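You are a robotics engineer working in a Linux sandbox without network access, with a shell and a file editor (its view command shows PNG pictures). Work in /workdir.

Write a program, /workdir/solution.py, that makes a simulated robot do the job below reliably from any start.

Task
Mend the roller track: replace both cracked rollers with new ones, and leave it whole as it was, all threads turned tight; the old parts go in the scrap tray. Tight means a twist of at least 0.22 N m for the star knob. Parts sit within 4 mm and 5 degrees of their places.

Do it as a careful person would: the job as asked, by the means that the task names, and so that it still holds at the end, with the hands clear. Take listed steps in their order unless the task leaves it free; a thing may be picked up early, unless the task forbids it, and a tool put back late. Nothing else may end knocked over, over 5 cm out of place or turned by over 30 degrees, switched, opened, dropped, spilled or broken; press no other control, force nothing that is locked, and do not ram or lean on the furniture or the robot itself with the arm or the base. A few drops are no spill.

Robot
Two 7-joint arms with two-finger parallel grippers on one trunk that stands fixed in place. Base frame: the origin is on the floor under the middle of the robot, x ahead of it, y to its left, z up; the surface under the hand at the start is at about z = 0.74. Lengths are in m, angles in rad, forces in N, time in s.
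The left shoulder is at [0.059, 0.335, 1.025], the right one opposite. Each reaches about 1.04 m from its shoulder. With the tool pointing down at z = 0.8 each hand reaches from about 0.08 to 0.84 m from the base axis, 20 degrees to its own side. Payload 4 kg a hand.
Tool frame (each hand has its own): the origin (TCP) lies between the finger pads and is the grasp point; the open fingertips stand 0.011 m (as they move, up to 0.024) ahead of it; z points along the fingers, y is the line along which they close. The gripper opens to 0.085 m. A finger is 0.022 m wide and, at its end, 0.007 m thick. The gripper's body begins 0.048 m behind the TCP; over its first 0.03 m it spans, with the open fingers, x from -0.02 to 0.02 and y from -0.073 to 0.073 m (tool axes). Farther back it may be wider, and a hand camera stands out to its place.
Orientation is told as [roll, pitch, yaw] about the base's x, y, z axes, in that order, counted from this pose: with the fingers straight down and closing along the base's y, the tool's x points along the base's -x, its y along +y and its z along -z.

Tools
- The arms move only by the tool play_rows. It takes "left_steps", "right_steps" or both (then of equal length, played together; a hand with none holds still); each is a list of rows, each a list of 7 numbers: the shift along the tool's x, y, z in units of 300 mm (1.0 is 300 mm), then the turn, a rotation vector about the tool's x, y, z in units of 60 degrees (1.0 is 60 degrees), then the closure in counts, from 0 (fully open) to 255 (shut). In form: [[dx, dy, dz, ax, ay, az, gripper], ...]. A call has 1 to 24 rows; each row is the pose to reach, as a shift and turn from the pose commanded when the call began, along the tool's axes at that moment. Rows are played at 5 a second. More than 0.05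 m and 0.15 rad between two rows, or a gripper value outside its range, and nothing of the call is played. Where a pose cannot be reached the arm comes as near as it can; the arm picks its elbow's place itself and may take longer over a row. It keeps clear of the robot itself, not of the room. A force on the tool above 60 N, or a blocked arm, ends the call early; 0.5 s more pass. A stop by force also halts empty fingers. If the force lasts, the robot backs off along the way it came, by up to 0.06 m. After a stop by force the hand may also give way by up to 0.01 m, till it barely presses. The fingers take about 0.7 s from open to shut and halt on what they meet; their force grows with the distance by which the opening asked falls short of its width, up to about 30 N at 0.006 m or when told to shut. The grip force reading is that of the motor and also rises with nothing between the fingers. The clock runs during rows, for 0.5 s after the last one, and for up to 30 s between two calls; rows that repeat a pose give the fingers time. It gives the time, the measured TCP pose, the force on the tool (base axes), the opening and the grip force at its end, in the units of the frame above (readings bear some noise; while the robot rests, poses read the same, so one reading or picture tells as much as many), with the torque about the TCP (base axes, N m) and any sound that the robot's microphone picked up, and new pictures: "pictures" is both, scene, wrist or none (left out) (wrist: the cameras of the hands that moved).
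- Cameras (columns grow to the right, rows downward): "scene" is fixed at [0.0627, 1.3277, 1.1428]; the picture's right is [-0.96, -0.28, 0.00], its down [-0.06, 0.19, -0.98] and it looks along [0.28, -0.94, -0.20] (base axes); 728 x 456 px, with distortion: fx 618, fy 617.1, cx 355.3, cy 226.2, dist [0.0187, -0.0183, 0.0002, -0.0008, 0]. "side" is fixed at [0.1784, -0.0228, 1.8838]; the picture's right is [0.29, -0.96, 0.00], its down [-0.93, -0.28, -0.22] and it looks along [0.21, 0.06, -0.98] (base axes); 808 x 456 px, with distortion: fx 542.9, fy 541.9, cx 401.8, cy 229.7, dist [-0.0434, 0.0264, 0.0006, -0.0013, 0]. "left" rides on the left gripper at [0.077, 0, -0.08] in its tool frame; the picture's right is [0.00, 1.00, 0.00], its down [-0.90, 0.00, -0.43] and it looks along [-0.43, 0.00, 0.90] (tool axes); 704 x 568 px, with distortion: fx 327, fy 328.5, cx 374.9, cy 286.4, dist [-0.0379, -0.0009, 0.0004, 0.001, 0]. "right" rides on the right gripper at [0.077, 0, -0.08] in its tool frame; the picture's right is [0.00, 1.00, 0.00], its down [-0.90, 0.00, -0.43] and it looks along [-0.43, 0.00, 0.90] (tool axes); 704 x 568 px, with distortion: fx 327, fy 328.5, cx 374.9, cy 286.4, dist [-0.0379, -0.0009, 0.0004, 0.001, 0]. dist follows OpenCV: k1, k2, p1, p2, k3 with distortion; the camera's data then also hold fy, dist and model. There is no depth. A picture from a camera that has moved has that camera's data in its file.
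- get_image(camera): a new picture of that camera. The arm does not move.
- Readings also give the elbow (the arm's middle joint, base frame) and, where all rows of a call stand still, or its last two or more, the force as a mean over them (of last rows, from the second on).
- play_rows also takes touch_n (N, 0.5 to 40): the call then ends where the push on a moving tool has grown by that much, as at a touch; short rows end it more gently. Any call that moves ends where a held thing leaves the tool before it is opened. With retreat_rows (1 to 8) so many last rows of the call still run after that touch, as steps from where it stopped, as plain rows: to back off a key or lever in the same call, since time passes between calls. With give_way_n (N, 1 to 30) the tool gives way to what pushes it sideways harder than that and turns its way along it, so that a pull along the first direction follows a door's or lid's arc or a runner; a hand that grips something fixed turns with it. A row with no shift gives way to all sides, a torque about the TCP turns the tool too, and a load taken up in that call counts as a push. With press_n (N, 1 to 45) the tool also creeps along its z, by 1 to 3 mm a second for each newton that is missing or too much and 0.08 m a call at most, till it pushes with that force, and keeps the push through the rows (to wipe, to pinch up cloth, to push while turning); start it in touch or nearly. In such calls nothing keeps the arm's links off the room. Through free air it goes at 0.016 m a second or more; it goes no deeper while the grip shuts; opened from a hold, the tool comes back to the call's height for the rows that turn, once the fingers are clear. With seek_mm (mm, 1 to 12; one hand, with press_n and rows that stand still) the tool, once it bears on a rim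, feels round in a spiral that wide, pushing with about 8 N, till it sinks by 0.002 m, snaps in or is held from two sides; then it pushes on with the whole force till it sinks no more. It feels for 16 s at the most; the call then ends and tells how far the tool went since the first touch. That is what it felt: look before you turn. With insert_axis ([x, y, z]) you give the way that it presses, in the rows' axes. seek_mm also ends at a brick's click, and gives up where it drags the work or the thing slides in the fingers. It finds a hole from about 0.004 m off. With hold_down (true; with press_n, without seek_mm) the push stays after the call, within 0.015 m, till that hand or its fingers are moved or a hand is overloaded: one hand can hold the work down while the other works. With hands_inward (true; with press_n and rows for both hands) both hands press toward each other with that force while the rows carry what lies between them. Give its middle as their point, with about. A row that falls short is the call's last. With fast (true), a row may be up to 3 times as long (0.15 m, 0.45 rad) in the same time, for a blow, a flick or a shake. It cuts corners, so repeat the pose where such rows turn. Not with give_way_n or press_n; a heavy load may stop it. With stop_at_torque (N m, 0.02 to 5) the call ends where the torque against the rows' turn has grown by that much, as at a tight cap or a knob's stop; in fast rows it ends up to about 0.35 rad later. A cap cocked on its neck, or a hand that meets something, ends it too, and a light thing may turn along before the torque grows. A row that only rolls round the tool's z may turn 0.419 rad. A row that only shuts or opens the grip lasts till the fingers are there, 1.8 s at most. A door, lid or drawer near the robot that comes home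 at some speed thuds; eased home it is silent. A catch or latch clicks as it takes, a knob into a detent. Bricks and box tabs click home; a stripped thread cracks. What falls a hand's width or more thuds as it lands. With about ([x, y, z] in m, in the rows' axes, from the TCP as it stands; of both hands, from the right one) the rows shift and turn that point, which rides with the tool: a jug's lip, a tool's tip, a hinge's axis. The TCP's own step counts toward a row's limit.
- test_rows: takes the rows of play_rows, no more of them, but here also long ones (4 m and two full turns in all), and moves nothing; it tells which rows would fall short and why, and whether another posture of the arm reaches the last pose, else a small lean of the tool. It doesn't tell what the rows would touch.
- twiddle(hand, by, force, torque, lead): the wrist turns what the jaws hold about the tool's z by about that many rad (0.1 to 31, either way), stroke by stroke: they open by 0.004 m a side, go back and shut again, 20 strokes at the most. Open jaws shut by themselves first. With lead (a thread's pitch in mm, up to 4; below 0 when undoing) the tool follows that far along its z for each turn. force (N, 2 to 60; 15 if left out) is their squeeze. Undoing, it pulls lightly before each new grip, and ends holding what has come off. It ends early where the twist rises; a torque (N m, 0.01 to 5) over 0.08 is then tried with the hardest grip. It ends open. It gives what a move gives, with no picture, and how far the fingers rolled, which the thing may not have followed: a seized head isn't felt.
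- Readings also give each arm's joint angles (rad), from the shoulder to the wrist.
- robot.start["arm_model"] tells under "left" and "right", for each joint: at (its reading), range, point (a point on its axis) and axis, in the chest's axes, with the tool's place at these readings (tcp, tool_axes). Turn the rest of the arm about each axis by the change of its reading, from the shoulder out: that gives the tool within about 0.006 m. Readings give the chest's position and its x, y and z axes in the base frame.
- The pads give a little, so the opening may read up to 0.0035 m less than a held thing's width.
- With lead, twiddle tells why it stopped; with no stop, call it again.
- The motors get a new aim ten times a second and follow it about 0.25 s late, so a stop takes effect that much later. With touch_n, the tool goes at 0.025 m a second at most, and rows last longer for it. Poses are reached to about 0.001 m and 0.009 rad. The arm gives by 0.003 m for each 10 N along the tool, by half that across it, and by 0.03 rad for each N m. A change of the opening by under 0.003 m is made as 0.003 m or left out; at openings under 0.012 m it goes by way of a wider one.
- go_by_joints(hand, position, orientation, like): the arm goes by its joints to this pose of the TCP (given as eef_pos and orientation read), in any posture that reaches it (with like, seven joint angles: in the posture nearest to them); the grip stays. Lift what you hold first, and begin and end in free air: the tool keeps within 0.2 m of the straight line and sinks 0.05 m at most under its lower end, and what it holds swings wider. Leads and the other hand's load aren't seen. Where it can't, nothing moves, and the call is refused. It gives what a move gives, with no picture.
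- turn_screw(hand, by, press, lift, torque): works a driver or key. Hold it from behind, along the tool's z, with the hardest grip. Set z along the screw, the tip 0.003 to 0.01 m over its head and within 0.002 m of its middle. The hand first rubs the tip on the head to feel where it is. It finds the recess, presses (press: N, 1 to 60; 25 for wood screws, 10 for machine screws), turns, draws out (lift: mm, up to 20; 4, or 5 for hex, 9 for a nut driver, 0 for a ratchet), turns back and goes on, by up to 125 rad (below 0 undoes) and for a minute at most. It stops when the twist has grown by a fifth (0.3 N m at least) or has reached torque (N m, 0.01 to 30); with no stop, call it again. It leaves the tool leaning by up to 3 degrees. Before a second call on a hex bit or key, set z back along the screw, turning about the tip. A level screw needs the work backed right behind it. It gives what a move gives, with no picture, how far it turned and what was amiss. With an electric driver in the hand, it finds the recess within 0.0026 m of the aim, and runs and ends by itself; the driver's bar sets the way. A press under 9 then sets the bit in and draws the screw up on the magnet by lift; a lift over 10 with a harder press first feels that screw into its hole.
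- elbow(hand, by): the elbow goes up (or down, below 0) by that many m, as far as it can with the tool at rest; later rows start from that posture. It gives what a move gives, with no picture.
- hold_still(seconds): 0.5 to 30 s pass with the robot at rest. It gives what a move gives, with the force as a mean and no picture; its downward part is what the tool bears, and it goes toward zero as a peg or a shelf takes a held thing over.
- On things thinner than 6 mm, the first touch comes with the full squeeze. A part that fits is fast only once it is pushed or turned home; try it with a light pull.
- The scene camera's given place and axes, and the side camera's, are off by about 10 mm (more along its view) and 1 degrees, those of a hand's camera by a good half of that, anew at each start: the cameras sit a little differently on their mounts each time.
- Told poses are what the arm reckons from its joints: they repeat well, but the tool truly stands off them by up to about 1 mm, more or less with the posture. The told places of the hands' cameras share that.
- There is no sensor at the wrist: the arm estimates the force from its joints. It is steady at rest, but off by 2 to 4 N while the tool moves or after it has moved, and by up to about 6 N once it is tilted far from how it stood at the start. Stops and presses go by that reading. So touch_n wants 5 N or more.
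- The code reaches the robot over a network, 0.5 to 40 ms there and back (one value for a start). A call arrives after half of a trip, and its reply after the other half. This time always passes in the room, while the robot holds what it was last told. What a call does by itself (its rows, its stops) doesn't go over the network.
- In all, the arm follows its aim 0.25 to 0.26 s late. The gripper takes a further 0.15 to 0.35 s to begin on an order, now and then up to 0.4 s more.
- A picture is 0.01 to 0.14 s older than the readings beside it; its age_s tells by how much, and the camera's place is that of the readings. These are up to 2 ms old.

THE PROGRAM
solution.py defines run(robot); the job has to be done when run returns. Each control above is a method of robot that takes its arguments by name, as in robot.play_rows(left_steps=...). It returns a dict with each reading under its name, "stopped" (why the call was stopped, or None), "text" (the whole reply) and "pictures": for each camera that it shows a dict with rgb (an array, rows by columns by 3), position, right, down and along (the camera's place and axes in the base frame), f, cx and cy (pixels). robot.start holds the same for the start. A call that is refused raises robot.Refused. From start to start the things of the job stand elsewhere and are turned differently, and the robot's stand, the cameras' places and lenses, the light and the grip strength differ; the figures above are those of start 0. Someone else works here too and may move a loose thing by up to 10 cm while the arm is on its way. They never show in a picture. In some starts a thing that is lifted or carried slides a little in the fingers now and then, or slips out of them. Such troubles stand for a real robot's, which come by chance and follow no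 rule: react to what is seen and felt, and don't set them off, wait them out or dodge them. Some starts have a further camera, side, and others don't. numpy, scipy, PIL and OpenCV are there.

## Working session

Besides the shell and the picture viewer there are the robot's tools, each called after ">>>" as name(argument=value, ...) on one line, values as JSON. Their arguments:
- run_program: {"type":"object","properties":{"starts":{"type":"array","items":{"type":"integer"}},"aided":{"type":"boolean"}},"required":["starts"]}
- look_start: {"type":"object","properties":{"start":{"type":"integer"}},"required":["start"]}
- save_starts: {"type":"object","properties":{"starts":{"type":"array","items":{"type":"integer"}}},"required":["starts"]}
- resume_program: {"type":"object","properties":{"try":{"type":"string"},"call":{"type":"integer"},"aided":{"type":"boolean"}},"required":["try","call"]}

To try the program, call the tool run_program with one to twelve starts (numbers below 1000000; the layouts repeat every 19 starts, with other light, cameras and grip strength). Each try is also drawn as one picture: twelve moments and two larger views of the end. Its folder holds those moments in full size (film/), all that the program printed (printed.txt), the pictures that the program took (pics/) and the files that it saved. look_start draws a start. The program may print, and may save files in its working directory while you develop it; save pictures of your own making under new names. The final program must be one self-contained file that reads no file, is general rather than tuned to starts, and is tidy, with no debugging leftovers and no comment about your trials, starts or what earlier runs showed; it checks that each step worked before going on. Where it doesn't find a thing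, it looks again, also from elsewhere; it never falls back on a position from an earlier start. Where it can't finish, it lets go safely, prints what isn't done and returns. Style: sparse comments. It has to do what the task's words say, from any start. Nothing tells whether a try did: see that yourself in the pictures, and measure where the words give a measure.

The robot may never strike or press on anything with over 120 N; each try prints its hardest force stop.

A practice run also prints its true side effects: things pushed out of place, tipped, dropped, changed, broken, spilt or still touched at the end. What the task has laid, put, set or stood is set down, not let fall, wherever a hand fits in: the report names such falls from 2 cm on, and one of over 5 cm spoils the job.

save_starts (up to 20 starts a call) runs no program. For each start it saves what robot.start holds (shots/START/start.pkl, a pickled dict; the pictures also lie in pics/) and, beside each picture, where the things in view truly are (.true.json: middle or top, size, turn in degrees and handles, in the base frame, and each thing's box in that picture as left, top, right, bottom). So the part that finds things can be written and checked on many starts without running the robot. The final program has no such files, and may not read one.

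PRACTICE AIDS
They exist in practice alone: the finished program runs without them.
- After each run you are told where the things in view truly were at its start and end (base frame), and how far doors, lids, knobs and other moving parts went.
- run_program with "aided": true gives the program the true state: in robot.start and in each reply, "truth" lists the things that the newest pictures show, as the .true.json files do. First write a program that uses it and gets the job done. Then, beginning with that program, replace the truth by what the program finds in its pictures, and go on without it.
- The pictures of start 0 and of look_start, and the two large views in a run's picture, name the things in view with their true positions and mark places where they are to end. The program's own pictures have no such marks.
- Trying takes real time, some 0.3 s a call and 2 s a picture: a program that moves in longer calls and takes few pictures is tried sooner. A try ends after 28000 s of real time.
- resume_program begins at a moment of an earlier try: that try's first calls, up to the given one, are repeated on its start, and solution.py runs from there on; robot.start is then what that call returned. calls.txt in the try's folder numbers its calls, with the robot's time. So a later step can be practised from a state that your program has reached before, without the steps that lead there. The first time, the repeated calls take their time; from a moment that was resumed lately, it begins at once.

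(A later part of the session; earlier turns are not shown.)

```bash
cd /workdir && cat src/20_vision.py; cat tail.py
```

```text
# ---------------------------------------------------------------- shapes and pictures

def box(half, centre=(0, 0, 0)):
    return np.array(list(itertools.product((-1, 1), repeat=3))) * half + centre


def circle(radius, centre, count=24):
    a = np.arange(count) * 2 * np.pi / count
    return np.c_[radius * np.cos(a), radius * np.sin(a), 0 * a] + centre


def drum(radius, low, high, x=0.0, y=0.0, count=24):
    return np.vstack([circle(radius, (x, y, low), count), circle(radius, (x, y, high), count)])


MOUNT = Pose([0.077, 0, -0.08], rot(-25.5 * DEG * Y) @ rot(90 * DEG * Z))


def fingertip(width):
    """How far the fingertips stand ahead of the TCP."""
    return np.interp(width, (0.0, 0.03, 0.05, 0.07, 0.085), (0.024, 0.0228, 0.021, 0.016, 0.011))


class View:
    """A picture of a hand camera with the pose it was taken from."""

    def __init__(self, picture, tcp, width, eye):
        self.rgb = picture['rgb'].astype(np.float32)
        self.focus, self.centre = np.array([picture['f'], picture['fy']]), np.array([picture['cx'], picture['cy']])
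        self.dist, self.tcp, self.width, self.eye = picture['dist'], tcp, width, eye
        self.update()

    def update(self):
        self.camera = self.tcp @ self.eye.mount
        self.clear = np.zeros(self.rgb.shape[:2], np.uint8)
        self.clear[4:-4, 4:-4] = 1
        inner, end = self.width / 2 - 0.001, fingertip(self.width)
        finger = box((0.012, 0.0065, 0.02), (0, inner + 0.0065, end - 0.019))
        link = np.vstack([box((0.013, 0.01, 0.001), (0, inner + 0.01, end - 0.034)), box((0.019, 0.028, 0.001), (0, 0.047, -0.052))])
        for part in (finger, link, finger * (1, -1, 1), link * (1, -1, 1)):
            cv2.fillConvexPoly(self.clear, cv2.convexHull(self.project(self.tcp(part)).astype(np.int32)), 0)
        self.clear[510:] = 0

    def project(self, points, camera=None):
        c = (camera or self.camera).inv(points)
        x, y = (np.clip(c[..., i] / np.maximum(c[..., 2], 1e-3), -1.8, 1.8) for i in (0, 1))
        k1, k2, p1, p2, k3 = self.dist
        r2 = np.minimum(x * x + y * y, 3)
        g = 1 + r2 * (k1 + r2 * (k2 + r2 * k3))
        bent = x * g + 2 * p1 * x * y + p2 * (r2 + 2 * x * x), y * g + p1 * (r2 + 2 * y * y) + 2 * p2 * x * y
        return np.stack(bent, -1) * self.focus + self.centre

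    def sample(self, uv, image=None):
        uv = uv.astype(np.float32).reshape(len(uv), -1, 2)
        return cv2.remap(self.rgb if image is None else image, uv, None, cv2.INTER_LINEAR)

    def sees(self, uv):
        return self.sample(uv, self.clear).reshape(uv.shape[:-1]) > 0

    def cover(self, things):
        """The pixels that shapes at their poses cover."""
        mask = np.zeros_like(self.clear)
        for shape, pose in things:
            for piece in shape.pieces:
                cv2.fillConvexPoly(mask, cv2.convexHull(self.project(pose(piece)).round().astype(np.int32)), 1)
        return mask > 0


class Eye:
    """What is known of one hand camera: its mount and the colour that a roller has in it."""

    def __init__(self):
        self.mount, self.cream = MOUNT, np.full(3, 200.0)


def ramp(value, zero, one):
    return np.clip((value - zero) / (one - zero), 0, 1)


def likeness(colour, rgb, eye):
    """How much each pixel looks like the colour, from 0 to 1."""
    r, g, b = np.moveaxis(np.log((rgb + 6) / (eye.cream + 6)), -1, 0)
    light, yellow, red = (r + g + b) / 3, (r + g) / 2 - b, r - g
    if colour == 'blue':
        return ramp(yellow, -0.2, -0.45) * ramp(light, -2.3, -1.9)
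    if colour == 'red':
        return ramp(red, 0.35, 0.65) * ramp(red - yellow, 0, 0.2)
    if colour == 'khaki':
        return ramp(yellow, 0.05, 0.09) * ramp(red, 0.25, 0.15) * ramp(light, -1.6, -1.2)
    if colour == 'black':
        return ramp(light, -0.5, -1.5) * ramp(abs(yellow + 0.06), 0.4, 0.2)
    tint = np.maximum(red - 0.04, 0)
    cream = ramp(yellow, -0.05, -0.015) * ramp(yellow - 1.2 * tint, 0.12, 0.08) * ramp(light + tint, -1.4, -0.8) * ramp(red, 0.7, 0.5)
    return cream + (0.5 - cream) * ramp(np.median(rgb, -1), 244, 253)


class Shape:
    """A union of convex pieces of one colour, with round holes (centre, radius) in faces across its z."""

    def __init__(self, colour, pieces, holes=()):
        self.colour, self.pieces, self.holes = colour, pieces, holes
        self.contrast = 0.2 if colour == 'black' else 0.07

    def outline(self, view, pose):
        """Points of the silhouette in the shape's frame, and its direction at each."""
        in_tool, eye = view.tcp.inv @ pose, view.eye.mount.p

        def flat(points):
            rays = in_tool(points) - eye
            return rays[:, :2] / np.maximum(rays[:, 2:], 0.01)

        rings = [piece[cv2.convexHull(np.float32(flat(piece)), returnPoints=False)[:, 0]] for piece in self.pieces]
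        lines = []
        for ring in rings:
            sides = np.roll(ring, -1, 0) - ring
            ends = np.r_[0, np.cumsum(norm(sides))]
            at = np.linspace(0, ends[-1], int(np.clip(ends[-1] / 0.002, 40, 200)), endpoint=False) + 1e-4
            k = np.searchsorted(ends, at) - 1
            points = ring[k] + unit(sides[k]) * (at - ends[k])[:, None]
            keep = np.ones(len(points), bool)
            for other in (flat(r) for r in rings if r is not ring):
                edge, to = np.roll(other, -1, 0) - other, flat(points)[:, None] - other
                keep &= (edge[:, 0] * to[..., 1] - edge[:, 1] * to[..., 0]).min(1) < -1e-6
            lines.append((points[keep], unit(sides[k])[keep]))
        for centre, radius in self.holes:
            facing = unit(in_tool.inv(eye) - centre)[2] * np.sign(centre[2])
            if facing > 0.5:
                rim = circle(radius, 0, 16)
                lines.append((rim + centre, unit(np.cross(rim, Z)) * -np.sign(centre[2])))
        return tuple(np.vstack(part) for part in zip(*lines))

    def edges(self, view, pose, reach):
        """For each visible silhouette point the nearby edge: point, pixel, normal, whether there is one, its step."""
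        points, along = self.outline(view, pose)
        uv = view.project(pose(points))
        along = unit(view.project(pose(points + 1e-4 * along)) - uv)
        out = np.c_[along[:, 1], -along[:, 0]]
        seen = view.sees(uv - 3 * out) & view.sees(uv + 3 * out)
        points, uv, along, out = points[seen], uv[seen], along[seen], out[seen]
        if not len(points):
            return points, uv, out, seen[seen], points[:, 0]
        s = np.arange(-reach - 4, reach + 4.1, 0.5)
        line = uv[:, None] + s[:, None] * out[:, None]
        rgb = np.mean([view.sample(line + k * along[:, None]) for k in (-2, -1, 0, 1, 2)], 0)
        like = likeness(self.colour, (rgb[:, :-4] + rgb[:, 2:-2] + rgb[:, 4:]) / 3, view.eye)
        step = norm(rgb[:, 10:-6] - rgb[:, 6:-10]) / (norm(rgb[:, 8:-8]) + 60)
        strength = np.sqrt(step) * like[:, :-12] * (1.3 - like[:, 12:]) * view.sees(line)[:, 8:-8]
        rows = np.arange(len(points))
        k = np.argmax(strength * np.exp(-0.5 * (s[8:-8] / (reach + 1)) ** 2), 1)
        window = rgb[rows[:, None], k[:, None] + np.arange(3, 14)]
        slope = np.maximum(np.diff((window * (window[:, -1:] - window[:, :1])).sum(2), axis=1), 0) ** 2
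        offset = s[k + 8] + slope @ np.arange(-2.25, 2.3, 0.5) / (slope.sum(1) + 1e-9)
        found = (strength[rows, k] > 0.04) & (step[rows, k] > self.contrast / 3)
        return points, uv + offset[:, None] * out, out, found, step[rows, k]

    def match(self, view, pose):
        """The share of the visible silhouette that lies on clear edges."""
        points, uv, out, found, step = self.edges(view, pose, 4)
        near = ramp(abs(((view.project(pose(points)) - uv) * out).sum(1)), 2.5, 1.2)
        return (found * near * ramp(step, 0, self.contrast)).sum() / (len(points) + 5)

    def fit(self, views, pose, doubt, axes=None, reaches=(16, 8, 4, 3)):
        """The pose at which the silhouette lies best on the edges; doubt bounds the shift and turn along the axes."""
        axes, x = pose.R if axes is None else axes, np.zeros(6)

        def moved(x):
            return Pose(pose.p + axes @ (x * doubt)[:3], rot(axes @ (x * doubt)[3:]) @ pose.R)

        def misfit(x):
            at = moved(x)
            return np.concatenate([((view.project(at(p[ok])) - uv[ok]) * out[ok]).sum(1) for view, p, uv, out, ok in edges])

        for reach in reaches:
            edges = [(view, *self.edges(view, moved(x), reach)[:4]) for view in views]
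            x = solve(misfit, x, reach / 5)
        return moved(x)

    def search(self, views, centre, radius, known=(), count=3):
        """Level poses near the centre and at its height where the footprint has the colour and its border hasn't."""
        size = norm(np.vstack(self.pieces)[:, :2]).max()
        cell = 0.002 if size < 0.05 else 0.004
        half, cells = int(size / cell) + 5, int((radius + size) / cell)
        steps = np.arange(-cells, cells + 1) * cell
        grid = np.dstack([*np.meshgrid(steps, steps), np.zeros((len(steps),) * 2)]) + centre
        top = from_above(views, self.colour, grid + np.vstack(self.pieces)[:, 2].mean() * Z, known)
        best, yaws = np.full(top.shape, -9.0), np.zeros(top.shape)
        for yaw in np.arange(-90, 90, 180 if size < 0.05 else 3) * DEG:
            inside = np.zeros((2 * half + 1,) * 2, np.uint8)
            for piece in self.pieces:
                cv2.fillConvexPoly(inside, cv2.convexHull(np.int32(16 * (level(0 * Z, yaw)(piece)[:, :2] / cell + half))), 1, shift=4)
            border = cv2.dilate(inside, np.ones((7, 7))) - inside
            score = cv2.filter2D(top, -1, inside / inside.sum() - 0.7 * border / border.sum(), borderType=cv2.BORDER_CONSTANT)
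            best, yaws = np.maximum(best, score), np.where(score > best, yaw, yaws)
        best[norm(grid - centre) > radius] = -9
        found = []
        for _ in range(count):
            k = np.unravel_index(best.argmax(), best.shape)
            if best[k] > 0.25:
                found.append(level(grid[k], yaws[k]))
                best[norm(found[-1].inv(grid) / (max(size / 2, 0.025), 0.025, 1)) < 1] = -9
        return found

    def fill(self, view, pose):
        """How much of the shape has its colour."""
        pixels = view.rgb[view.cover([(self, pose)]) & (view.clear > 0)]
        return likeness(self.colour, pixels, view.eye).sum() / (len(pixels) + 50)

    def rating(self, views, pose):
        """How well all the views bear out that the shape is at the pose, from 0 to 1."""
        marks = [self.match(view, pose) * min(1, self.fill(view, pose) / (0.3 if self.colour == 'black' else 0.5)) for view in views]
        return (np.mean(marks) + min(marks)) / 2


class Cylinder(Shape):
    """A cylinder along x whose end faces have caps of another colour."""

    def __init__(self, colour, radius, half, cap):
        super().__init__(colour, [drum(radius, -half, half)[:, (2, 0, 1)]])
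        self.radius, self.half, self.cap = radius, half, cap

    def outline(self, view, pose):
        eye = pose.inv(view.camera.p)
        spread = np.arccos(min(self.radius / norm(eye[1:]), 0.9))
        side, end = np.linspace(-0.97, 0.97, 80), np.linspace(-0.9, 0.9, 20)
        x, a = np.r_[side, end * 0 + 1, -side, end * 0 - 1], np.r_[side * 0 - 1, end, side * 0 + 1, -end]
        onward = np.where(abs(x) == 1, x, 0)
        along, a = np.where(abs(a) == 1, -a, 0), heading(eye[1:]) + spread * a
        radius = np.where(onward * eye[0] > self.half, self.cap, self.radius)
        return np.c_[self.half * x, radius * np.cos(a), radius * np.sin(a)], np.c_[along, -onward * np.sin(a), onward * np.cos(a)]


def from_above(views, colour, grid, known):
    """How much the points of a grid look like the colour, from -1 to 1; 0 where they are hidden."""
    total, count = 0, 0
    for view in views:
        uv = view.project(grid)
        seen = view.sample(uv, view.clear * ~view.cover(known)) > 0
        total, count = total + seen * (2 * likeness(colour, view.sample(uv), view.eye) - 1), count + seen
    return np.float32(total / np.maximum(count, 1))


def solve(misfit, x, scale):
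    """Robust least squares on pixel gaps, linear about x, with a unit prior on x."""
    gaps, steps = misfit(x), np.eye(len(x))
    slopes = np.array([misfit(x + 1e-3 * step) - gaps for step in steps]).T / 1e-3
    change = np.zeros(len(x))
    for width in np.geomspace(5 * scale, scale, 12):
        weighted = slopes.T / (width ** 2 + (gaps + slopes @ change) ** 2)
        change = -np.linalg.solve(weighted @ slopes + 4 * steps, weighted @ gaps + 4 * x)
    return x + change


def star_bar(turn, peak=0.0207, valley=0.0162, low=0.002, high=0.0135):
    a = np.array([-30, -12, -6, 0, 6, 12, 30]) * DEG
    radius = (peak + valley) / 2 + (peak - valley) / 2 * np.cos(6 * a)
    lobe = np.c_[radius * np.cos(a + turn), radius * np.sin(a + turn), 0 * a]
    return np.vstack([sign * lobe + z * Z for sign in (-1, 1) for z in (low, high)])


def tray_wall(half, z, corner=0.012):
    return np.vstack([circle(corner, c, 12) for c in box((half[0] - corner, half[1] - corner, 0), z * Z)[::2]])


ROLLER_RADIUS, RAIL_HALF, KNOB_HALF = 0.015, np.array([0.16, 0.0105, 0.013]), 0.0145
RAIL_HOLES = [(np.array([x, 0, z]), 0.0046) for x in (-0.104, 0, 0.104) for z in (-0.012, 0.012)]
RAIL_SEATS = [level((x, 0, 0.065), 90 * DEG) for x in (-0.1, 0.1)]
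KNOB_SEATS = [level((x, 0, 0.0925)) for x in (-0.1, 0.1)]
ROLLER_SEATS = [level((0, (k - 2.5) * 0.052, 0.042)) for k in range(6)]
ROLLER = Cylinder('cream', ROLLER_RADIUS, 0.0875, 0.0122)
RAIL = Shape('blue', [box(RAIL_HALF)], RAIL_HOLES)
BOTH_RAILS = Shape('blue', [seat(box(RAIL_HALF)) for seat in RAIL_SEATS])
KNOB = Shape('black', [star_bar(turn * DEG) for turn in (30, 90, 150)] + [drum(0.0095, -KNOB_HALF, 0.003)], [(-KNOB_HALF * Z, 0.004)])
TRAY = Shape('red', [np.vstack([tray_wall((0.135, 0.07), 0.035), tray_wall((0.13, 0.065), 0)])])
CRADLE = Shape('khaki', [box((0.106, 0.056, 0.0025), 0.0025 * Z)] + [box((0.006, 0.06, 0.016), (x, 0, 0.016)) for x in (-0.1, 0.1)])
BOARD = Pose((0.003, 0, 0.1325), rot(36 * DEG * Y))
LEAFLET = Shape('cream', [BOARD(box((0.0005, 0.21, 0.1635)))])


def calibrate(views, track):
    """Fits the camera's mount and the track's pose together to the seated rails; returns the track's pose."""
    eye, x = views[0].eye, np.zeros(10)
    doubt = np.array([0.008, 0.008, 0.008, 0.02, 0.02, 0.02, 0.02, 0.02, 0.003, 0.03])

    def poses(x):
        x = x * doubt
        return MOUNT.nudged(x[:6]), track.nudged(np.r_[x[6:9], 0, 0, x[9]])

    def misfit(x):
        mount, at = poses(x)
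        return np.concatenate([((view.project(at(p), view.tcp @ mount) - uv) * out).sum(1) for view, p, uv, out in edges])

    for reach in (24, 12, 6, 3, 3):
        edges = []
        for view, seat in itertools.product(views, RAIL_SEATS):
            p, uv, out, ok, _ = RAIL.edges(view, poses(x)[1] @ seat, reach)
            ok &= (reach > 6) | (p[:, 2] > -0.0129)
            edges.append((view, seat(p[ok]), uv[ok], out[ok]))
        x = solve(misfit, x, reach / 5)
        eye.mount, at = poses(x)
        for view in views:
            view.update()
    tops = at(np.array([seat((x, 0, 0.013)) for seat in ROLLER_SEATS for x in np.linspace(-0.06, 0.06, 20)]))
    pixels = np.vstack([view.sample(uv)[view.sees(uv), 0] for view in views for uv in [view.project(tops)]])
    pixels = pixels[pixels.max(1) < 250] + 1
    if len(pixels):
        eye.cream = np.median(pixels / pixels.mean(1, keepdims=True), 0) * np.median(pixels)
    return at


def find_leaflet(views):
    """The pose behind the track at which the leaflet's rim is pale and its border isn't; None if in doubt."""
    points = np.array(list(itertools.product([0], np.linspace(-0.2375, 0.2375, 26), np.arange(-0.19, 0, 0.018))))
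    beyond = np.maximum(abs(points[:, 1]) - 0.21, -0.1635 - points[:, 2])
    rim, border = BOARD(points[(beyond < 0) & (beyond > -0.04)]), BOARD(points[beyond > 0])
    guesses = [level((x, y, 0), yaw * DEG) for x in np.linspace(0.26, 0.36, 9) for y in np.linspace(-0.15, 0.15, 31) for yaw in range(-15, 16, 3)]
    track = [(BOTH_RAILS, Pose())] + [(ROLLER, seat) for seat in ROLLER_SEATS]
    inside, outside = (from_above(views, 'cream', np.array([guess(band) for guess in guesses]), track).mean(1) for band in (rim, border))
    pose = LEAFLET.fit(views, guesses[np.argmax(inside - outside)], np.array([0.01, 0.01, 0, 0, 0, 0.05]))
    sure = max(inside - outside) > 0.6 and sorted(LEAFLET.match(view, pose) for view in views)[-4] > 0.5
    return pose if sure else None


def crack_score(views, pose):
    """How dark the darkest thin line along a roller's upper side is, against the surface beside it."""
    along, a = np.meshgrid(np.linspace(-0.06, 0.06, 61), np.linspace(-55, 55, 56) * DEG)
    normals = np.dstack([0 * a, np.sin(a), np.cos(a)])
    points = pose(ROLLER_RADIUS * normals + along[..., None] * X)
    scores = []
    for view in views:
        uv = view.project(points)
        seen = view.sees(uv) & ((unit(view.camera.p - points) * (normals @ pose.R.T)).sum(-1) > 0.5)
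        grey = np.log(view.sample(uv).mean(-1) + 6)
        dark = cv2.morphologyEx(grey, cv2.MORPH_BLACKHAT, np.ones((13, 1))) * seen
        if seen.mean() > 0.6:
            scores.append(np.median(dark.max(0)))
    return np.median(scores or [0])


# ---- development logging
import pickle, sys, time, traceback
LOG, STATE = [], dict(tag='', depth=0, t=0, truth=None, job=None)
def say(*a): print(f"{STATE['t']:5.0f}", '  ' * STATE['depth'], *a)
def true_of(part, arm):
    T = [t for t in STATE['truth'] or [] if part.name.split()[-1] in t['name'] and 'cradle' not in t['name']]
    if not T: return None
    c0 = STATE.get('c0')
    if c0 is None: return None
    t = min(T, key=lambda t: norm(np.array(t['centre']) - c0 - part.pose.p))
    return f"err {((part.pose.p - np.array(t['centre']) + c0) * 1000).round(1)} true yaw {t['yaw']} tilt {t['tilt']}"
def brief(v):
    if isinstance(v, Part): return f"<{v.name} {(v.pose.p * 1000).round().astype(int)} yaw {heading(v.pose.R[:, 0]) / DEG:.1f} tilt {np.arccos(np.clip(v.pose.R[2, 2], -1, 1)) / DEG:.1f}{' LOST' if v.lost else ''}>"
    if isinstance(v, Thing): return f"<{type(v).__name__} {(v.pose.p * 1000).round().astype(int)} yaw {heading(v.pose.R[:, 0]) / DEG:.1f}>"
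    if isinstance(v, Arm): return v.side
    if isinstance(v, Way): return f"{v.arm.side} w {v.grasp.width} off {(v.grasp.pose(fingertip(v.grasp.width) * Z) * 1000).round()} lean {norm(yaw_and_lean(v.start @ v.grasp.pose)[1]) / DEG:.0f}/{norm(yaw_and_lean(v.goal @ v.grasp.pose)[1]) / DEG:.0f} to {v.goal.p.round(2)} final {bool(v.final)}"
    if isinstance(v, Pose): return f"{(v.p * 1000).round().astype(int)}"
    if isinstance(v, float): return f"{v:.4f}"
    if isinstance(v, list) and v and isinstance(v[0], tuple): return str([(round(float(m), 2), (p.p * 1000).round().astype(int).tolist(), round(np.arccos(np.clip(p.R[2, 2], -1, 1)) / DEG)) for m, p in v[:4]])
    if isinstance(v, (list, type(brief))) or callable(v): return ''
    return str(v)
def traced(cls, name, enter=True, leave=True):
    inner = getattr(cls, name)
    def outer(self, *a, **k):
        if enter: say(name, *map(brief, a))
        old = STATE['tag']; STATE['tag'] = name + ' ' + ' '.join(x.name for x in a if isinstance(x, Part)) + ' '.join(x.load.name for x in a if isinstance(x, Arm) and x.load); STATE['depth'] += enter
        try:
            r = inner(self, *a, **k)
        except (Retry, Failed) as e:
            if not getattr(e, 'told', 0): say('!!!', name, type(e).__name__, e, 'picture', len(LOG)); e.told = 1
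            raise
        finally:
            STATE['depth'] -= enter; STATE['tag'] = old
        if name == 'locate': say('located', brief(a[0]), 'marks', [round(float(a[0].shape.rating([v], a[0].pose)), 2) for v in a[0].views], true_of(a[0], None), 'picture', len(LOG))
        elif name == 'locate_fixture': say('fixture', brief(a[0]), r)
        elif name == 'take': say('held', round(a[1].arm.width, 4), true_of(a[0], None))
        elif name == 'lower':
            a[0].load.pose = a[0].tcp @ a[0].hold; say('contact', round(r * 1000, 1), 'hold', (a[0].hold.p * 1000).round(1), 'off', ((a[0].load.pose.p - a[1].p) * 1000).round(1))
        elif leave: say(name, '->', brief(r))
        return r
    setattr(cls, name, outer)
for n in ('bring', 'carry', 'lay_aside', 'hand_over', 'drag'):
    if hasattr(Job, n): traced(Job, n, leave=False)
for n in ('locate', 'locate_fixture', 'candidates', 'calibrate', 'take', 'lower', 'feel_in', 'turn_tight'): traced(Job, n, enter=False)
traced(Arm, 'unwind', leave=False)
for n in ('unscrew', 'screw', 'seat', 'route', 'lift'): traced(Job, n, enter=False, leave=False)
_look, _play = Arm.look, Arm.play
def look(self):
    r = self.robot.get_image(camera=self.side)
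    STATE['truth'] = r.get('truth')
    pic = dict(r['pictures'][self.side]); pic['rgb'] = cv2.imencode('.png', pic['rgb'])[1]
    LOG.append(dict(side=self.side, tag=STATE['tag'], pic=pic, tcp=(self.tcp.p, self.tcp.R), w=self.width, truth=r.get('truth'), t=STATE['t'],
                    mount=(self.eye.mount.p, self.eye.mount.R), cream=self.eye.cream, hold=self.load and (self.hold.p, self.hold.R),
                    things=[(type(t).__name__, t.pose.p, t.pose.R, t.lost) for t in STATE['job'].things]))
    return View(r['pictures'][self.side], self.tcp, self.width, self.eye)
def play(self, poses, opening=None, **o):
    s = _play(self, poses, opening, **o)
    STATE['t'] = self.reply['time_s']; qlog(self, 'play')
    if s and not ('touch_n' in o and 'changed by' in s): say('stop', self.side, STATE['tag'], s[:90], 'at', self.tcp.p.round(3), 'w', self.width, 'post', np.round(self.posture(self.tcp.p, self.tcp.R, self.elbow), 2), 'q', np.round(self.reply[self.side + '_joint angles'], 2))
    return s
QF = open('q.txt', 'w', buffering=1)
def qlog(a, what): print(round(a.reply['time_s']), a.side, what, STATE['tag'], a.tcp.p.round(2), 'q', np.round(a.reply[a.side + '_joint angles'], 2), 'elbow', (a.elbow - a.shoulder).round(2), 'top', (a.top_elbow(a.tcp.p, a.tcp.R) - a.shoulder).round(2), file=QF)
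_raise = Arm.raise_elbow
def raise_elbow(self):
    t = self.reply['time_s']; _raise(self)
    if self.reply['time_s'] > t: qlog(self, 'ELBOW')
Arm.look, Arm.play, Arm.raise_elbow = look, play, raise_elbow
_init, _run = Job.__init__, run
def init(self, robot):
    _init(self, robot); STATE['job'] = self
Job.__init__ = init
def run(robot):
    out, sys.stdout = sys.stdout, open('log.txt', 'w', buffering=1)
    np.set_printoptions(suppress=True, linewidth=220, legacy='1.25')
    T = [t['centre'] for t in robot.start.get('truth', []) if t['name'] == 'guide rail']
    if T: STATE['c0'] = np.r_[np.mean(T, 0)[:2], TABLE]
    t0 = time.time()
    try:
        (globals().get('experiment') or _run)(robot)
        say('END', round(time.time() - t0), 's real')
        print(*[l for l in open('log.txt') if l.startswith('Stopped')], file=out, end='')
    except Exception as e:
        traceback.print_exc(file=sys.stdout); print('CRASH', repr(e), file=out)
    finally:
        pickle.dump((STATE.get('c0'), LOG), open('log.pkl', 'wb'))
```

```bash
cd /workdir && ls runs | tail -15; cat runs/034_start546/log.txt | head -60; grep -n "unscrew" runs/034_start546/q.txt | head -70
```

```text
032_start507
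032_start508
032_start509
032_start510
032_start511
033_start520
033_start521
033_start522
033_start523
034_start533
034_start534
034_start539
034_start542
034_start546
034_start548
   33  calibrate -> 
   41  fixture <Cradle [-79 320   0] yaw 3.8> True
   46  candidates -> [(0.97, [-76, 285, 27], 0), (0.92, [-134, 222, 16], 0)]
   54  candidates -> [(0.96, [-76, 285, 26], 0), (0.9, [-134, 222, 15], 0)]
   54  located <new roller [-76 285  26] yaw 3.4 tilt 0.1> marks [0.96, 0.97] err [-0.7 -0.2 -0. ] true yaw -87.0 tilt 0 picture 12
   62  candidates -> [(0.94, [-134, 222, 16], 0)]
   70  candidates -> [(0.96, [-133, 221, 15], 0)]
   70  located <new roller [-133  221   15] yaw 12.4 tilt 0.0> marks [0.95, 0.96] err [-0.5 -0.9 -0.4] true yaw -78.0 tilt 0 picture 16
  104  calibrate -> 
  104  leaflet ('[291  71   0]', 4.8)
  114  fixture <Tray [   1 -310    0] yaw -0.1> True
  114  bring <star knob [100   0  92] yaw 0.0 tilt 0.0>  
  125    located <star knob [100  -1  91] yaw 30.0 tilt 1.1> marks [0.8, 0.86] err [ 0.3 -0.6 -0.9] true yaw -90.0 tilt 0 picture 26
  125    carry <star knob [100  -1  91] yaw 30.0 tilt 1.1> right w 0.0352 off [ 0.  0. -8.] lean 0/0 to [ 0.18 -0.2   0.01] final False
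  141      held 0.0351 err [0.  0.  0.5] true yaw -90.0 tilt 0
  362      !!! unscrew Failed the star knob does not come off picture 27
Stopped: the star knob does not come off. Not done: take the knobs off; take the rails off; put the cracked rollers in the scrap tray; fit the new rollers; check the other rollers; put the rails back; turn the knobs tight.
  362  lay_aside right
  376    contact -5.3 hold [ 0.   0.  13.8] off [ 0.3  0.4 -5.3]
  382  END 312 s real
80:145 right play unscrew star knobstar knob [0.1  0.   0.11] q [ 0.31  1.13 -1.12  1.17  0.98  1.37  1.65] elbow [0.36 0.11 0.19] top [0.23 0.22 0.28]
81:146 right play unscrew star knobstar knob [0.1  0.   0.11] q [ 0.31  1.12 -1.12  1.17  0.98  1.37  1.65] elbow [0.36 0.11 0.19] top [0.23 0.22 0.28]
82:146 right play unscrew star knobstar knob [0.1  0.   0.11] q [ 0.31  1.12 -1.12  1.17  0.97  1.37  1.65] elbow [0.36 0.11 0.19] top [0.23 0.22 0.28]
83:151 right play unscrew star knobstar knob [0.1  0.   0.11] q [ 1.23  1.08  1.14  1.22 -0.95  1.38 -1.41] elbow [0.13 0.35 0.19] top [0.23 0.22 0.27]
84:151 right play unscrew star knobstar knob [ 0.1  -0.    0.11] q [ 1.23  1.08  1.14  1.22 -0.95  1.38 -1.41] elbow [0.13 0.35 0.19] top [0.23 0.22 0.27]
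85:156 right play unscrew star knobstar knob [0.1  0.   0.11] q [ 0.32  1.1  -1.07  1.17  0.93  1.34  1.67] elbow [0.35 0.11 0.2 ] top [0.23 0.22 0.28]
86:157 right play unscrew star knobstar knob [0.1  0.   0.11] q [ 0.33  1.1  -1.06  1.17  0.93  1.34  1.67] elbow [0.35 0.11 0.2 ] top [0.23 0.22 0.28]
87:158 right play unscrew star knobstar knob [0.1  0.   0.11] q [ 0.33  1.1  -1.06  1.17  0.93  1.34  1.67] elbow [0.35 0.11 0.2 ] top [0.23 0.22 0.28]
88:162 right play unscrew star knobstar knob [ 0.1  -0.    0.11] q [ 1.16  1.    0.91  1.21 -0.76  1.28 -1.51] elbow [0.15 0.32 0.22] top [0.23 0.22 0.27]
89:163 right play unscrew star knobstar knob [ 0.1  -0.    0.11] q [ 1.16  1.    0.91  1.21 -0.76  1.28 -1.51] elbow [0.15 0.32 0.22] top [0.23 0.22 0.27]
90:168 right play unscrew star knobstar knob [0.1  0.   0.11] q [ 0.36  1.05 -0.95  1.17  0.82  1.29  1.73] elbow [0.34 0.12 0.21] top [0.23 0.22 0.28]
91:169 right play unscrew star knobstar knob [0.1  0.   0.11] q [ 0.36  1.05 -0.94  1.17  0.82  1.29  1.72] elbow [0.34 0.12 0.21] top [0.23 0.22 0.28]
92:170 right play unscrew star knobstar knob [0.1  0.   0.11] q [ 0.36  1.05 -0.94  1.17  0.82  1.29  1.72] elbow [0.34 0.12 0.21] top [0.23 0.22 0.28]
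93:174 right play unscrew star knobstar knob [ 0.1  -0.    0.11] q [ 1.21  1.05  1.06  1.21 -0.88  1.35 -1.44] elbow [0.14 0.34 0.21] top [0.23 0.22 0.27]
94:175 right play unscrew star knobstar knob [ 0.1  -0.    0.11] q [ 1.21  1.04  1.05  1.21 -0.88  1.35 -1.44] elbow [0.14 0.34 0.21] top [0.23 0.22 0.27]
95:180 right play unscrew star knobstar knob [0.1  0.   0.11] q [ 0.32  1.12 -1.11  1.17  0.97  1.37  1.66] elbow [0.36 0.11 0.19] top [0.23 0.22 0.28]
96:180 right play unscrew star knobstar knob [0.1  0.   0.11] q [ 0.32  1.12 -1.1   1.16  0.96  1.37  1.65] elbow [0.36 0.11 0.19] top [0.23 0.22 0.28]
97:181 right play unscrew star knobstar knob [0.1  0.   0.11] q [ 0.32  1.12 -1.1   1.16  0.96  1.37  1.65] elbow [0.36 0.11 0.19] top [0.23 0.22 0.28]
98:186 right play unscrew star knobstar knob [ 0.1  -0.    0.11] q [ 1.22  1.06  1.09  1.22 -0.91  1.36 -1.43] elbow [0.13 0.35 0.2 ] top [0.23 0.22 0.28]
99:187 right play unscrew star knobstar knob [ 0.1  -0.    0.11] q [ 1.22  1.06  1.09  1.22 -0.91  1.36 -1.43] elbow [0.13 0.34 0.2 ] top [0.23 0.22 0.28]
100:191 right play unscrew star knobstar knob [0.1  0.   0.11] q [ 0.33  1.09 -1.05  1.16  0.92  1.34  1.68] elbow [0.35 0.11 0.2 ] top [0.23 0.22 0.28]
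101:193 right play unscrew star knobstar knob [0.1  0.   0.11] q [ 0.33  1.09 -1.05  1.16  0.91  1.34  1.68] elbow [0.35 0.11 0.2 ] top [0.23 0.22 0.28]
102:194 right play unscrew star knobstar knob [0.1  0.   0.11] q [ 0.34  1.09 -1.05  1.16  0.91  1.34  1.68] elbow [0.35 0.11 0.2 ] top [0.23 0.22 0.28]
103:199 right play unscrew star knobstar knob [ 0.1  -0.    0.11] q [ 1.19  1.02  0.98  1.21 -0.82  1.31 -1.48] elbow [0.14 0.33 0.22] top [0.23 0.22 0.28]
104:200 right play unscrew star knobstar knob [ 0.1  -0.    0.11] q [ 1.19  1.01  0.98  1.21 -0.81  1.31 -1.48] elbow [0.14 0.33 0.22] top [0.23 0.22 0.28]
105:204 right play unscrew star knobstar knob [0.1  0.   0.11] q [ 0.32  1.11 -1.11  1.16  0.96  1.37  1.66] elbow [0.36 0.11 0.19] top [0.23 0.22 0.28]
106:205 right play unscrew star knobstar knob [0.1  0.   0.11] q [ 0.32  1.11 -1.1   1.16  0.96  1.37  1.66] elbow [0.36 0.11 0.19] top [0.23 0.22 0.28]
107:206 right play unscrew star knobstar knob [0.1  0.   0.11] q [ 0.32  1.11 -1.1   1.16  0.96  1.37  1.66] elbow [0.36 0.11 0.19] top [0.23 0.22 0.28]
108:211 right play unscrew star knobstar knob [0.1  0.   0.11] q [ 1.22  1.06  1.1   1.2  -0.91  1.37 -1.44] elbow [0.13 0.35 0.2 ] top [0.23 0.22 0.27]
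109:212 right play unscrew star knobstar knob [ 0.1  -0.    0.11] q [ 1.22  1.06  1.09  1.2  -0.91  1.37 -1.43] elbow [0.14 0.34 0.2 ] top [0.23 0.22 0.27]
110:216 right play unscrew star knobstar knob [0.1  0.   0.11] q [ 0.33  1.08 -1.05  1.17  0.91  1.34  1.69] elbow [0.35 0.11 0.2 ] top [0.23 0.22 0.28]
111:217 right play unscrew star knobstar knob [0.1  0.   0.11] q [ 0.33  1.08 -1.04  1.16  0.9   1.34  1.68] elbow [0.35 0.11 0.2 ] top [0.23 0.22 0.28]
112:218 right play unscrew star knobstar knob [0.1  0.   0.11] q [ 0.33  1.08 -1.04  1.16  0.9   1.34  1.68] elbow [0.35 0.11 0.2 ] top [0.23 0.22 0.28]
113:223 right play unscrew star knobstar knob [ 0.1  -0.    0.11] q [ 1.17  1.    0.93  1.21 -0.78  1.3  -1.5 ] elbow [0.15 0.33 0.22] top [0.23 0.22 0.28]
114:223 right play unscrew star knobstar knob [ 0.1  -0.    0.11] q [ 1.17  1.    0.93  1.2  -0.77  1.3  -1.49] elbow [0.15 0.32 0.22] top [0.23 0.22 0.28]
115:228 right play unscrew star knobstar knob [0.1  0.   0.11] q [ 0.36  1.05 -0.95  1.16  0.83  1.3   1.73] elbow [0.34 0.12 0.22] top [0.23 0.22 0.28]
116:229 right play unscrew star knobstar knob [0.1  0.   0.11] q [ 0.36  1.04 -0.95  1.16  0.82  1.3   1.72] elbow [0.34 0.12 0.22] top [0.23 0.22 0.28]
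117:230 right play unscrew star knobstar knob [0.1  0.   0.11] q [ 0.36  1.04 -0.95  1.16  0.82  1.3   1.72] elbow [0.34 0.12 0.22] top [0.23 0.22 0.28]
118:235 right play unscrew star knobstar knob [ 0.1  -0.    0.11] q [ 1.18  1.01  0.97  1.2  -0.8   1.31 -1.49] elbow [0.14 0.33 0.22] top [0.23 0.22 0.28]
119:235 right play unscrew star knobstar knob [ 0.1  -0.    0.11] q [ 1.18  1.01  0.97  1.2  -0.8   1.32 -1.48] elbow [0.14 0.33 0.22] top [0.23 0.22 0.28]
120:240 right play unscrew star knobstar knob [0.1  0.   0.12] q [ 0.34  1.08 -1.03  1.16  0.9   1.34  1.7 ] elbow [0.35 0.11 0.2 ] top [0.23 0.22 0.28]
121:241 right play unscrew star knobstar knob [0.1  0.   0.12] q [ 0.34  1.08 -1.03  1.16  0.89  1.34  1.69] elbow [0.35 0.11 0.2 ] top [0.23 0.22 0.28]
122:241 right play unscrew star knobstar knob [0.1  0.   0.12] q [ 0.34  1.08 -1.03  1.16  0.89  1.34  1.69] elbow [0.35 0.11 0.2 ] top [0.23 0.22 0.28]
123:246 right play unscrew star knobstar knob [ 0.1  -0.    0.11] q [ 1.22  1.05  1.1   1.21 -0.91  1.37 -1.44] elbow [0.13 0.34 0.2 ] top [0.23 0.22 0.28]
124:246 right play unscrew star knobstar knob [ 0.1  -0.    0.11] q [ 1.22  1.05  1.09  1.21 -0.9   1.37 -1.44] elbow [0.13 0.34 0.2 ] top [0.23 0.22 0.28]
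125:251 right play unscrew star knobstar knob [0.1  0.   0.12] q [ 0.34  1.09 -1.05  1.15  0.91  1.36  1.69] elbow [0.35 0.11 0.2 ] top [0.23 0.22 0.28]
126:252 right play unscrew star knobstar knob [0.1  0.   0.12] q [ 0.34  1.09 -1.05  1.15  0.91  1.36  1.69] elbow [0.35 0.12 0.2 ] top [0.23 0.22 0.28]
127:252 right play unscrew star knobstar knob [0.1  0.   0.12] q [ 0.34  1.08 -1.05  1.16  0.91  1.35  1.68] elbow [0.35 0.11 0.2 ] top [0.23 0.22 0.28]
128:257 right play unscrew star knobstar knob [ 0.1  -0.    0.11] q [ 1.23  1.07  1.12  1.2  -0.92  1.39 -1.43] elbow [0.13 0.35 0.2 ] top [0.23 0.22 0.28]
129:258 right play unscrew star knobstar knob [ 0.1  -0.    0.11] q [ 1.23  1.06  1.12  1.2  -0.92  1.39 -1.43] elbow [0.13 0.35 0.2 ] top [0.23 0.22 0.28]
130:262 right play unscrew star knobstar knob [0.1  0.   0.12] q [ 0.33  1.1  -1.08  1.16  0.94  1.37  1.67] elbow [0.35 0.11 0.2 ] top [0.23 0.22 0.28]
131:263 right play unscrew star knobstar knob [ 0.1  -0.    0.12] q [ 0.33  1.1  -1.08  1.16  0.93  1.37  1.67] elbow [0.35 0.11 0.2 ] top [0.23 0.22 0.28]
132:264 right play unscrew star knobstar knob [ 0.1  -0.    0.12] q [ 0.33  1.1  -1.08  1.15  0.93  1.37  1.67] elbow [0.36 0.11 0.2 ] top [0.23 0.22 0.28]
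133:269 right play unscrew star knobstar knob [ 0.1  -0.    0.11] q [ 1.21  1.04  1.07  1.21 -0.88  1.36 -1.44] elbow [0.14 0.34 0.21] top [0.23 0.22 0.28]
134:269 right play unscrew star knobstar knob [ 0.1  -0.    0.12] q [ 1.21  1.04  1.07  1.21 -0.88  1.36 -1.44] elbow [0.14 0.34 0.21] top [0.23 0.22 0.28]
135:274 right play unscrew star knobstar knob [0.1  0.   0.12] q [ 0.32  1.11 -1.11  1.16  0.96  1.38  1.66] elbow [0.36 0.11 0.19] top [0.23 0.22 0.28]
136:275 right play unscrew star knobstar knob [ 0.1  -0.    0.12] q [ 0.32  1.1  -1.1   1.16  0.95  1.38  1.66] elbow [0.36 0.11 0.19] top [0.23 0.22 0.28]
137:276 right play unscrew star knobstar knob [ 0.1  -0.    0.12] q [ 0.32  1.1  -1.1   1.16  0.95  1.38  1.66] elbow [0.36 0.11 0.19] top [0.23 0.22 0.28]
138:280 right play unscrew star knobstar knob [ 0.1  -0.    0.11] q [ 1.22  1.05  1.1   1.21 -0.91  1.38 -1.44] elbow [0.13 0.34 0.2 ] top [0.23 0.22 0.28]
139:281 right play unscrew star knobstar knob [ 0.1  -0.    0.12] q [ 1.22  1.05  1.1   1.2  -0.9   1.38 -1.43] elbow [0.13 0.34 0.2 ] top [0.23 0.22 0.28]
140:286 right play unscrew star knobstar knob [0.1  0.   0.12] q [ 0.34  1.08 -1.05  1.15  0.91  1.35  1.68] elbow [0.35 0.11 0.2 ] top [0.23 0.22 0.28]
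141:287 right play unscrew star knobstar knob [0.1  0.   0.12] q [ 0.34  1.08 -1.04  1.15  0.9   1.36  1.68] elbow [0.35 0.12 0.2 ] top [0.23 0.22 0.28]
142:287 right play unscrew star knobstar knob [0.1  0.   0.12] q [ 0.34  1.08 -1.04  1.15  0.9   1.36  1.68] elbow [0.35 0.12 0.2 ] top [0.23 0.22 0.28]
143:292 right play unscrew star knobstar knob [ 0.1  -0.    0.12] q [ 1.23  1.07  1.13  1.2  -0.93  1.39 -1.42] elbow [0.13 0.35 0.2 ] top [0.23 0.22 0.28]
144:293 right play unscrew star knobstar knob [ 0.1  -0.    0.12] q [ 1.23  1.06  1.13  1.2  -0.93  1.4  -1.42] elbow [0.13 0.35 0.2 ] top [0.23 0.22 0.28]
145:297 right play unscrew star knobstar knob [0.1  0.   0.12] q [ 0.33  1.09 -1.08  1.15  0.93  1.37  1.68] elbow [0.35 0.11 0.2 ] top [0.23 0.22 0.28]
146:298 right play unscrew star knobstar knob [0.1  0.   0.12] q [ 0.34  1.09 -1.07  1.15  0.93  1.38  1.68] elbow [0.35 0.11 0.2 ] top [0.23 0.22 0.28]
147:299 right play unscrew star knobstar knob [0.1  0.   0.12] q [ 0.34  1.09 -1.07  1.15  0.93  1.37  1.68] elbow [0.35 0.11 0.2 ] top [0.23 0.22 0.28]
148:304 right play unscrew star knobstar knob [ 0.1  -0.    0.12] q [ 1.21  1.04  1.07  1.21 -0.88  1.36 -1.44] elbow [0.14 0.34 0.21] top [0.23 0.22 0.28]
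149:304 right play unscrew star knobstar knob [ 0.1  -0.    0.12] q [ 1.21  1.04  1.07  1.2  -0.88  1.36 -1.44] elbow [0.14 0.34 0.21] top [0.23 0.22 0.28]
```

```bash
cd /workdir && ls runs/034_start546; sed -n 1,400p runs/034_start546/calls.txt | cut -c1-260 | sed -n 150,230p
```

```text
calls.txt
film
film.png
log.pkl
log.txt
pics
printed.txt
q.txt
solution.py
150 245.6 s play_rows
151 246.3 s play_rows
152 250.8 s play_rows
153 251.7 s play_rows
154 252.4 s play_rows
155 257.0 s play_rows
156 257.7 s play_rows
157 262.1 s play_rows
158 263.0 s play_rows
159 263.7 s play_rows
160 268.6 s play_rows
161 269.3 s play_rows
162 274.3 s play_rows
163 275.2 s play_rows
164 276.0 s play_rows
165 280.4 s play_rows
166 281.1 s play_rows
167 285.8 s play_rows
168 286.7 s play_rows
169 287.4 s play_rows
170 292.0 s play_rows
171 292.7 s play_rows
172 297.3 s play_rows
173 298.2 s play_rows
174 298.9 s play_rows
175 303.8 s play_rows
176 304.5 s play_rows
177 308.9 s play_rows
178 309.8 s play_rows
179 310.5 s play_rows
180 314.9 s play_rows
181 315.6 s play_rows
182 320.3 s play_rows
183 321.2 s play_rows
184 321.9 s play_rows
185 326.4 s play_rows
186 327.1 s play_rows
187 331.5 s play_rows
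188 332.4 s play_rows
189 333.1 s play_rows
190 338.0 s play_rows
191 338.7 s play_rows
192 343.3 s play_rows
193 344.2 s play_rows
194 344.9 s play_rows
195 349.5 s play_rows
196 350.2 s play_rows
197 354.9 s play_rows
198 355.8 s play_rows
199 356.6 s play_rows
200 361.8 s play_rows
201 362.5 s play_rows
202 363.4 s play_rows
203 366.7 s play_rows
204 368.8 s elbow
205 369.7 s play_rows
206 370.7 s play_rows
207 371.6 s play_rows
208 372.7 s play_rows
209 372.7 s get_image
210 375.6 s play_rows
211 376.6 s play_rows
212 378.0 s play_rows
213 381.5 s play_rows
```

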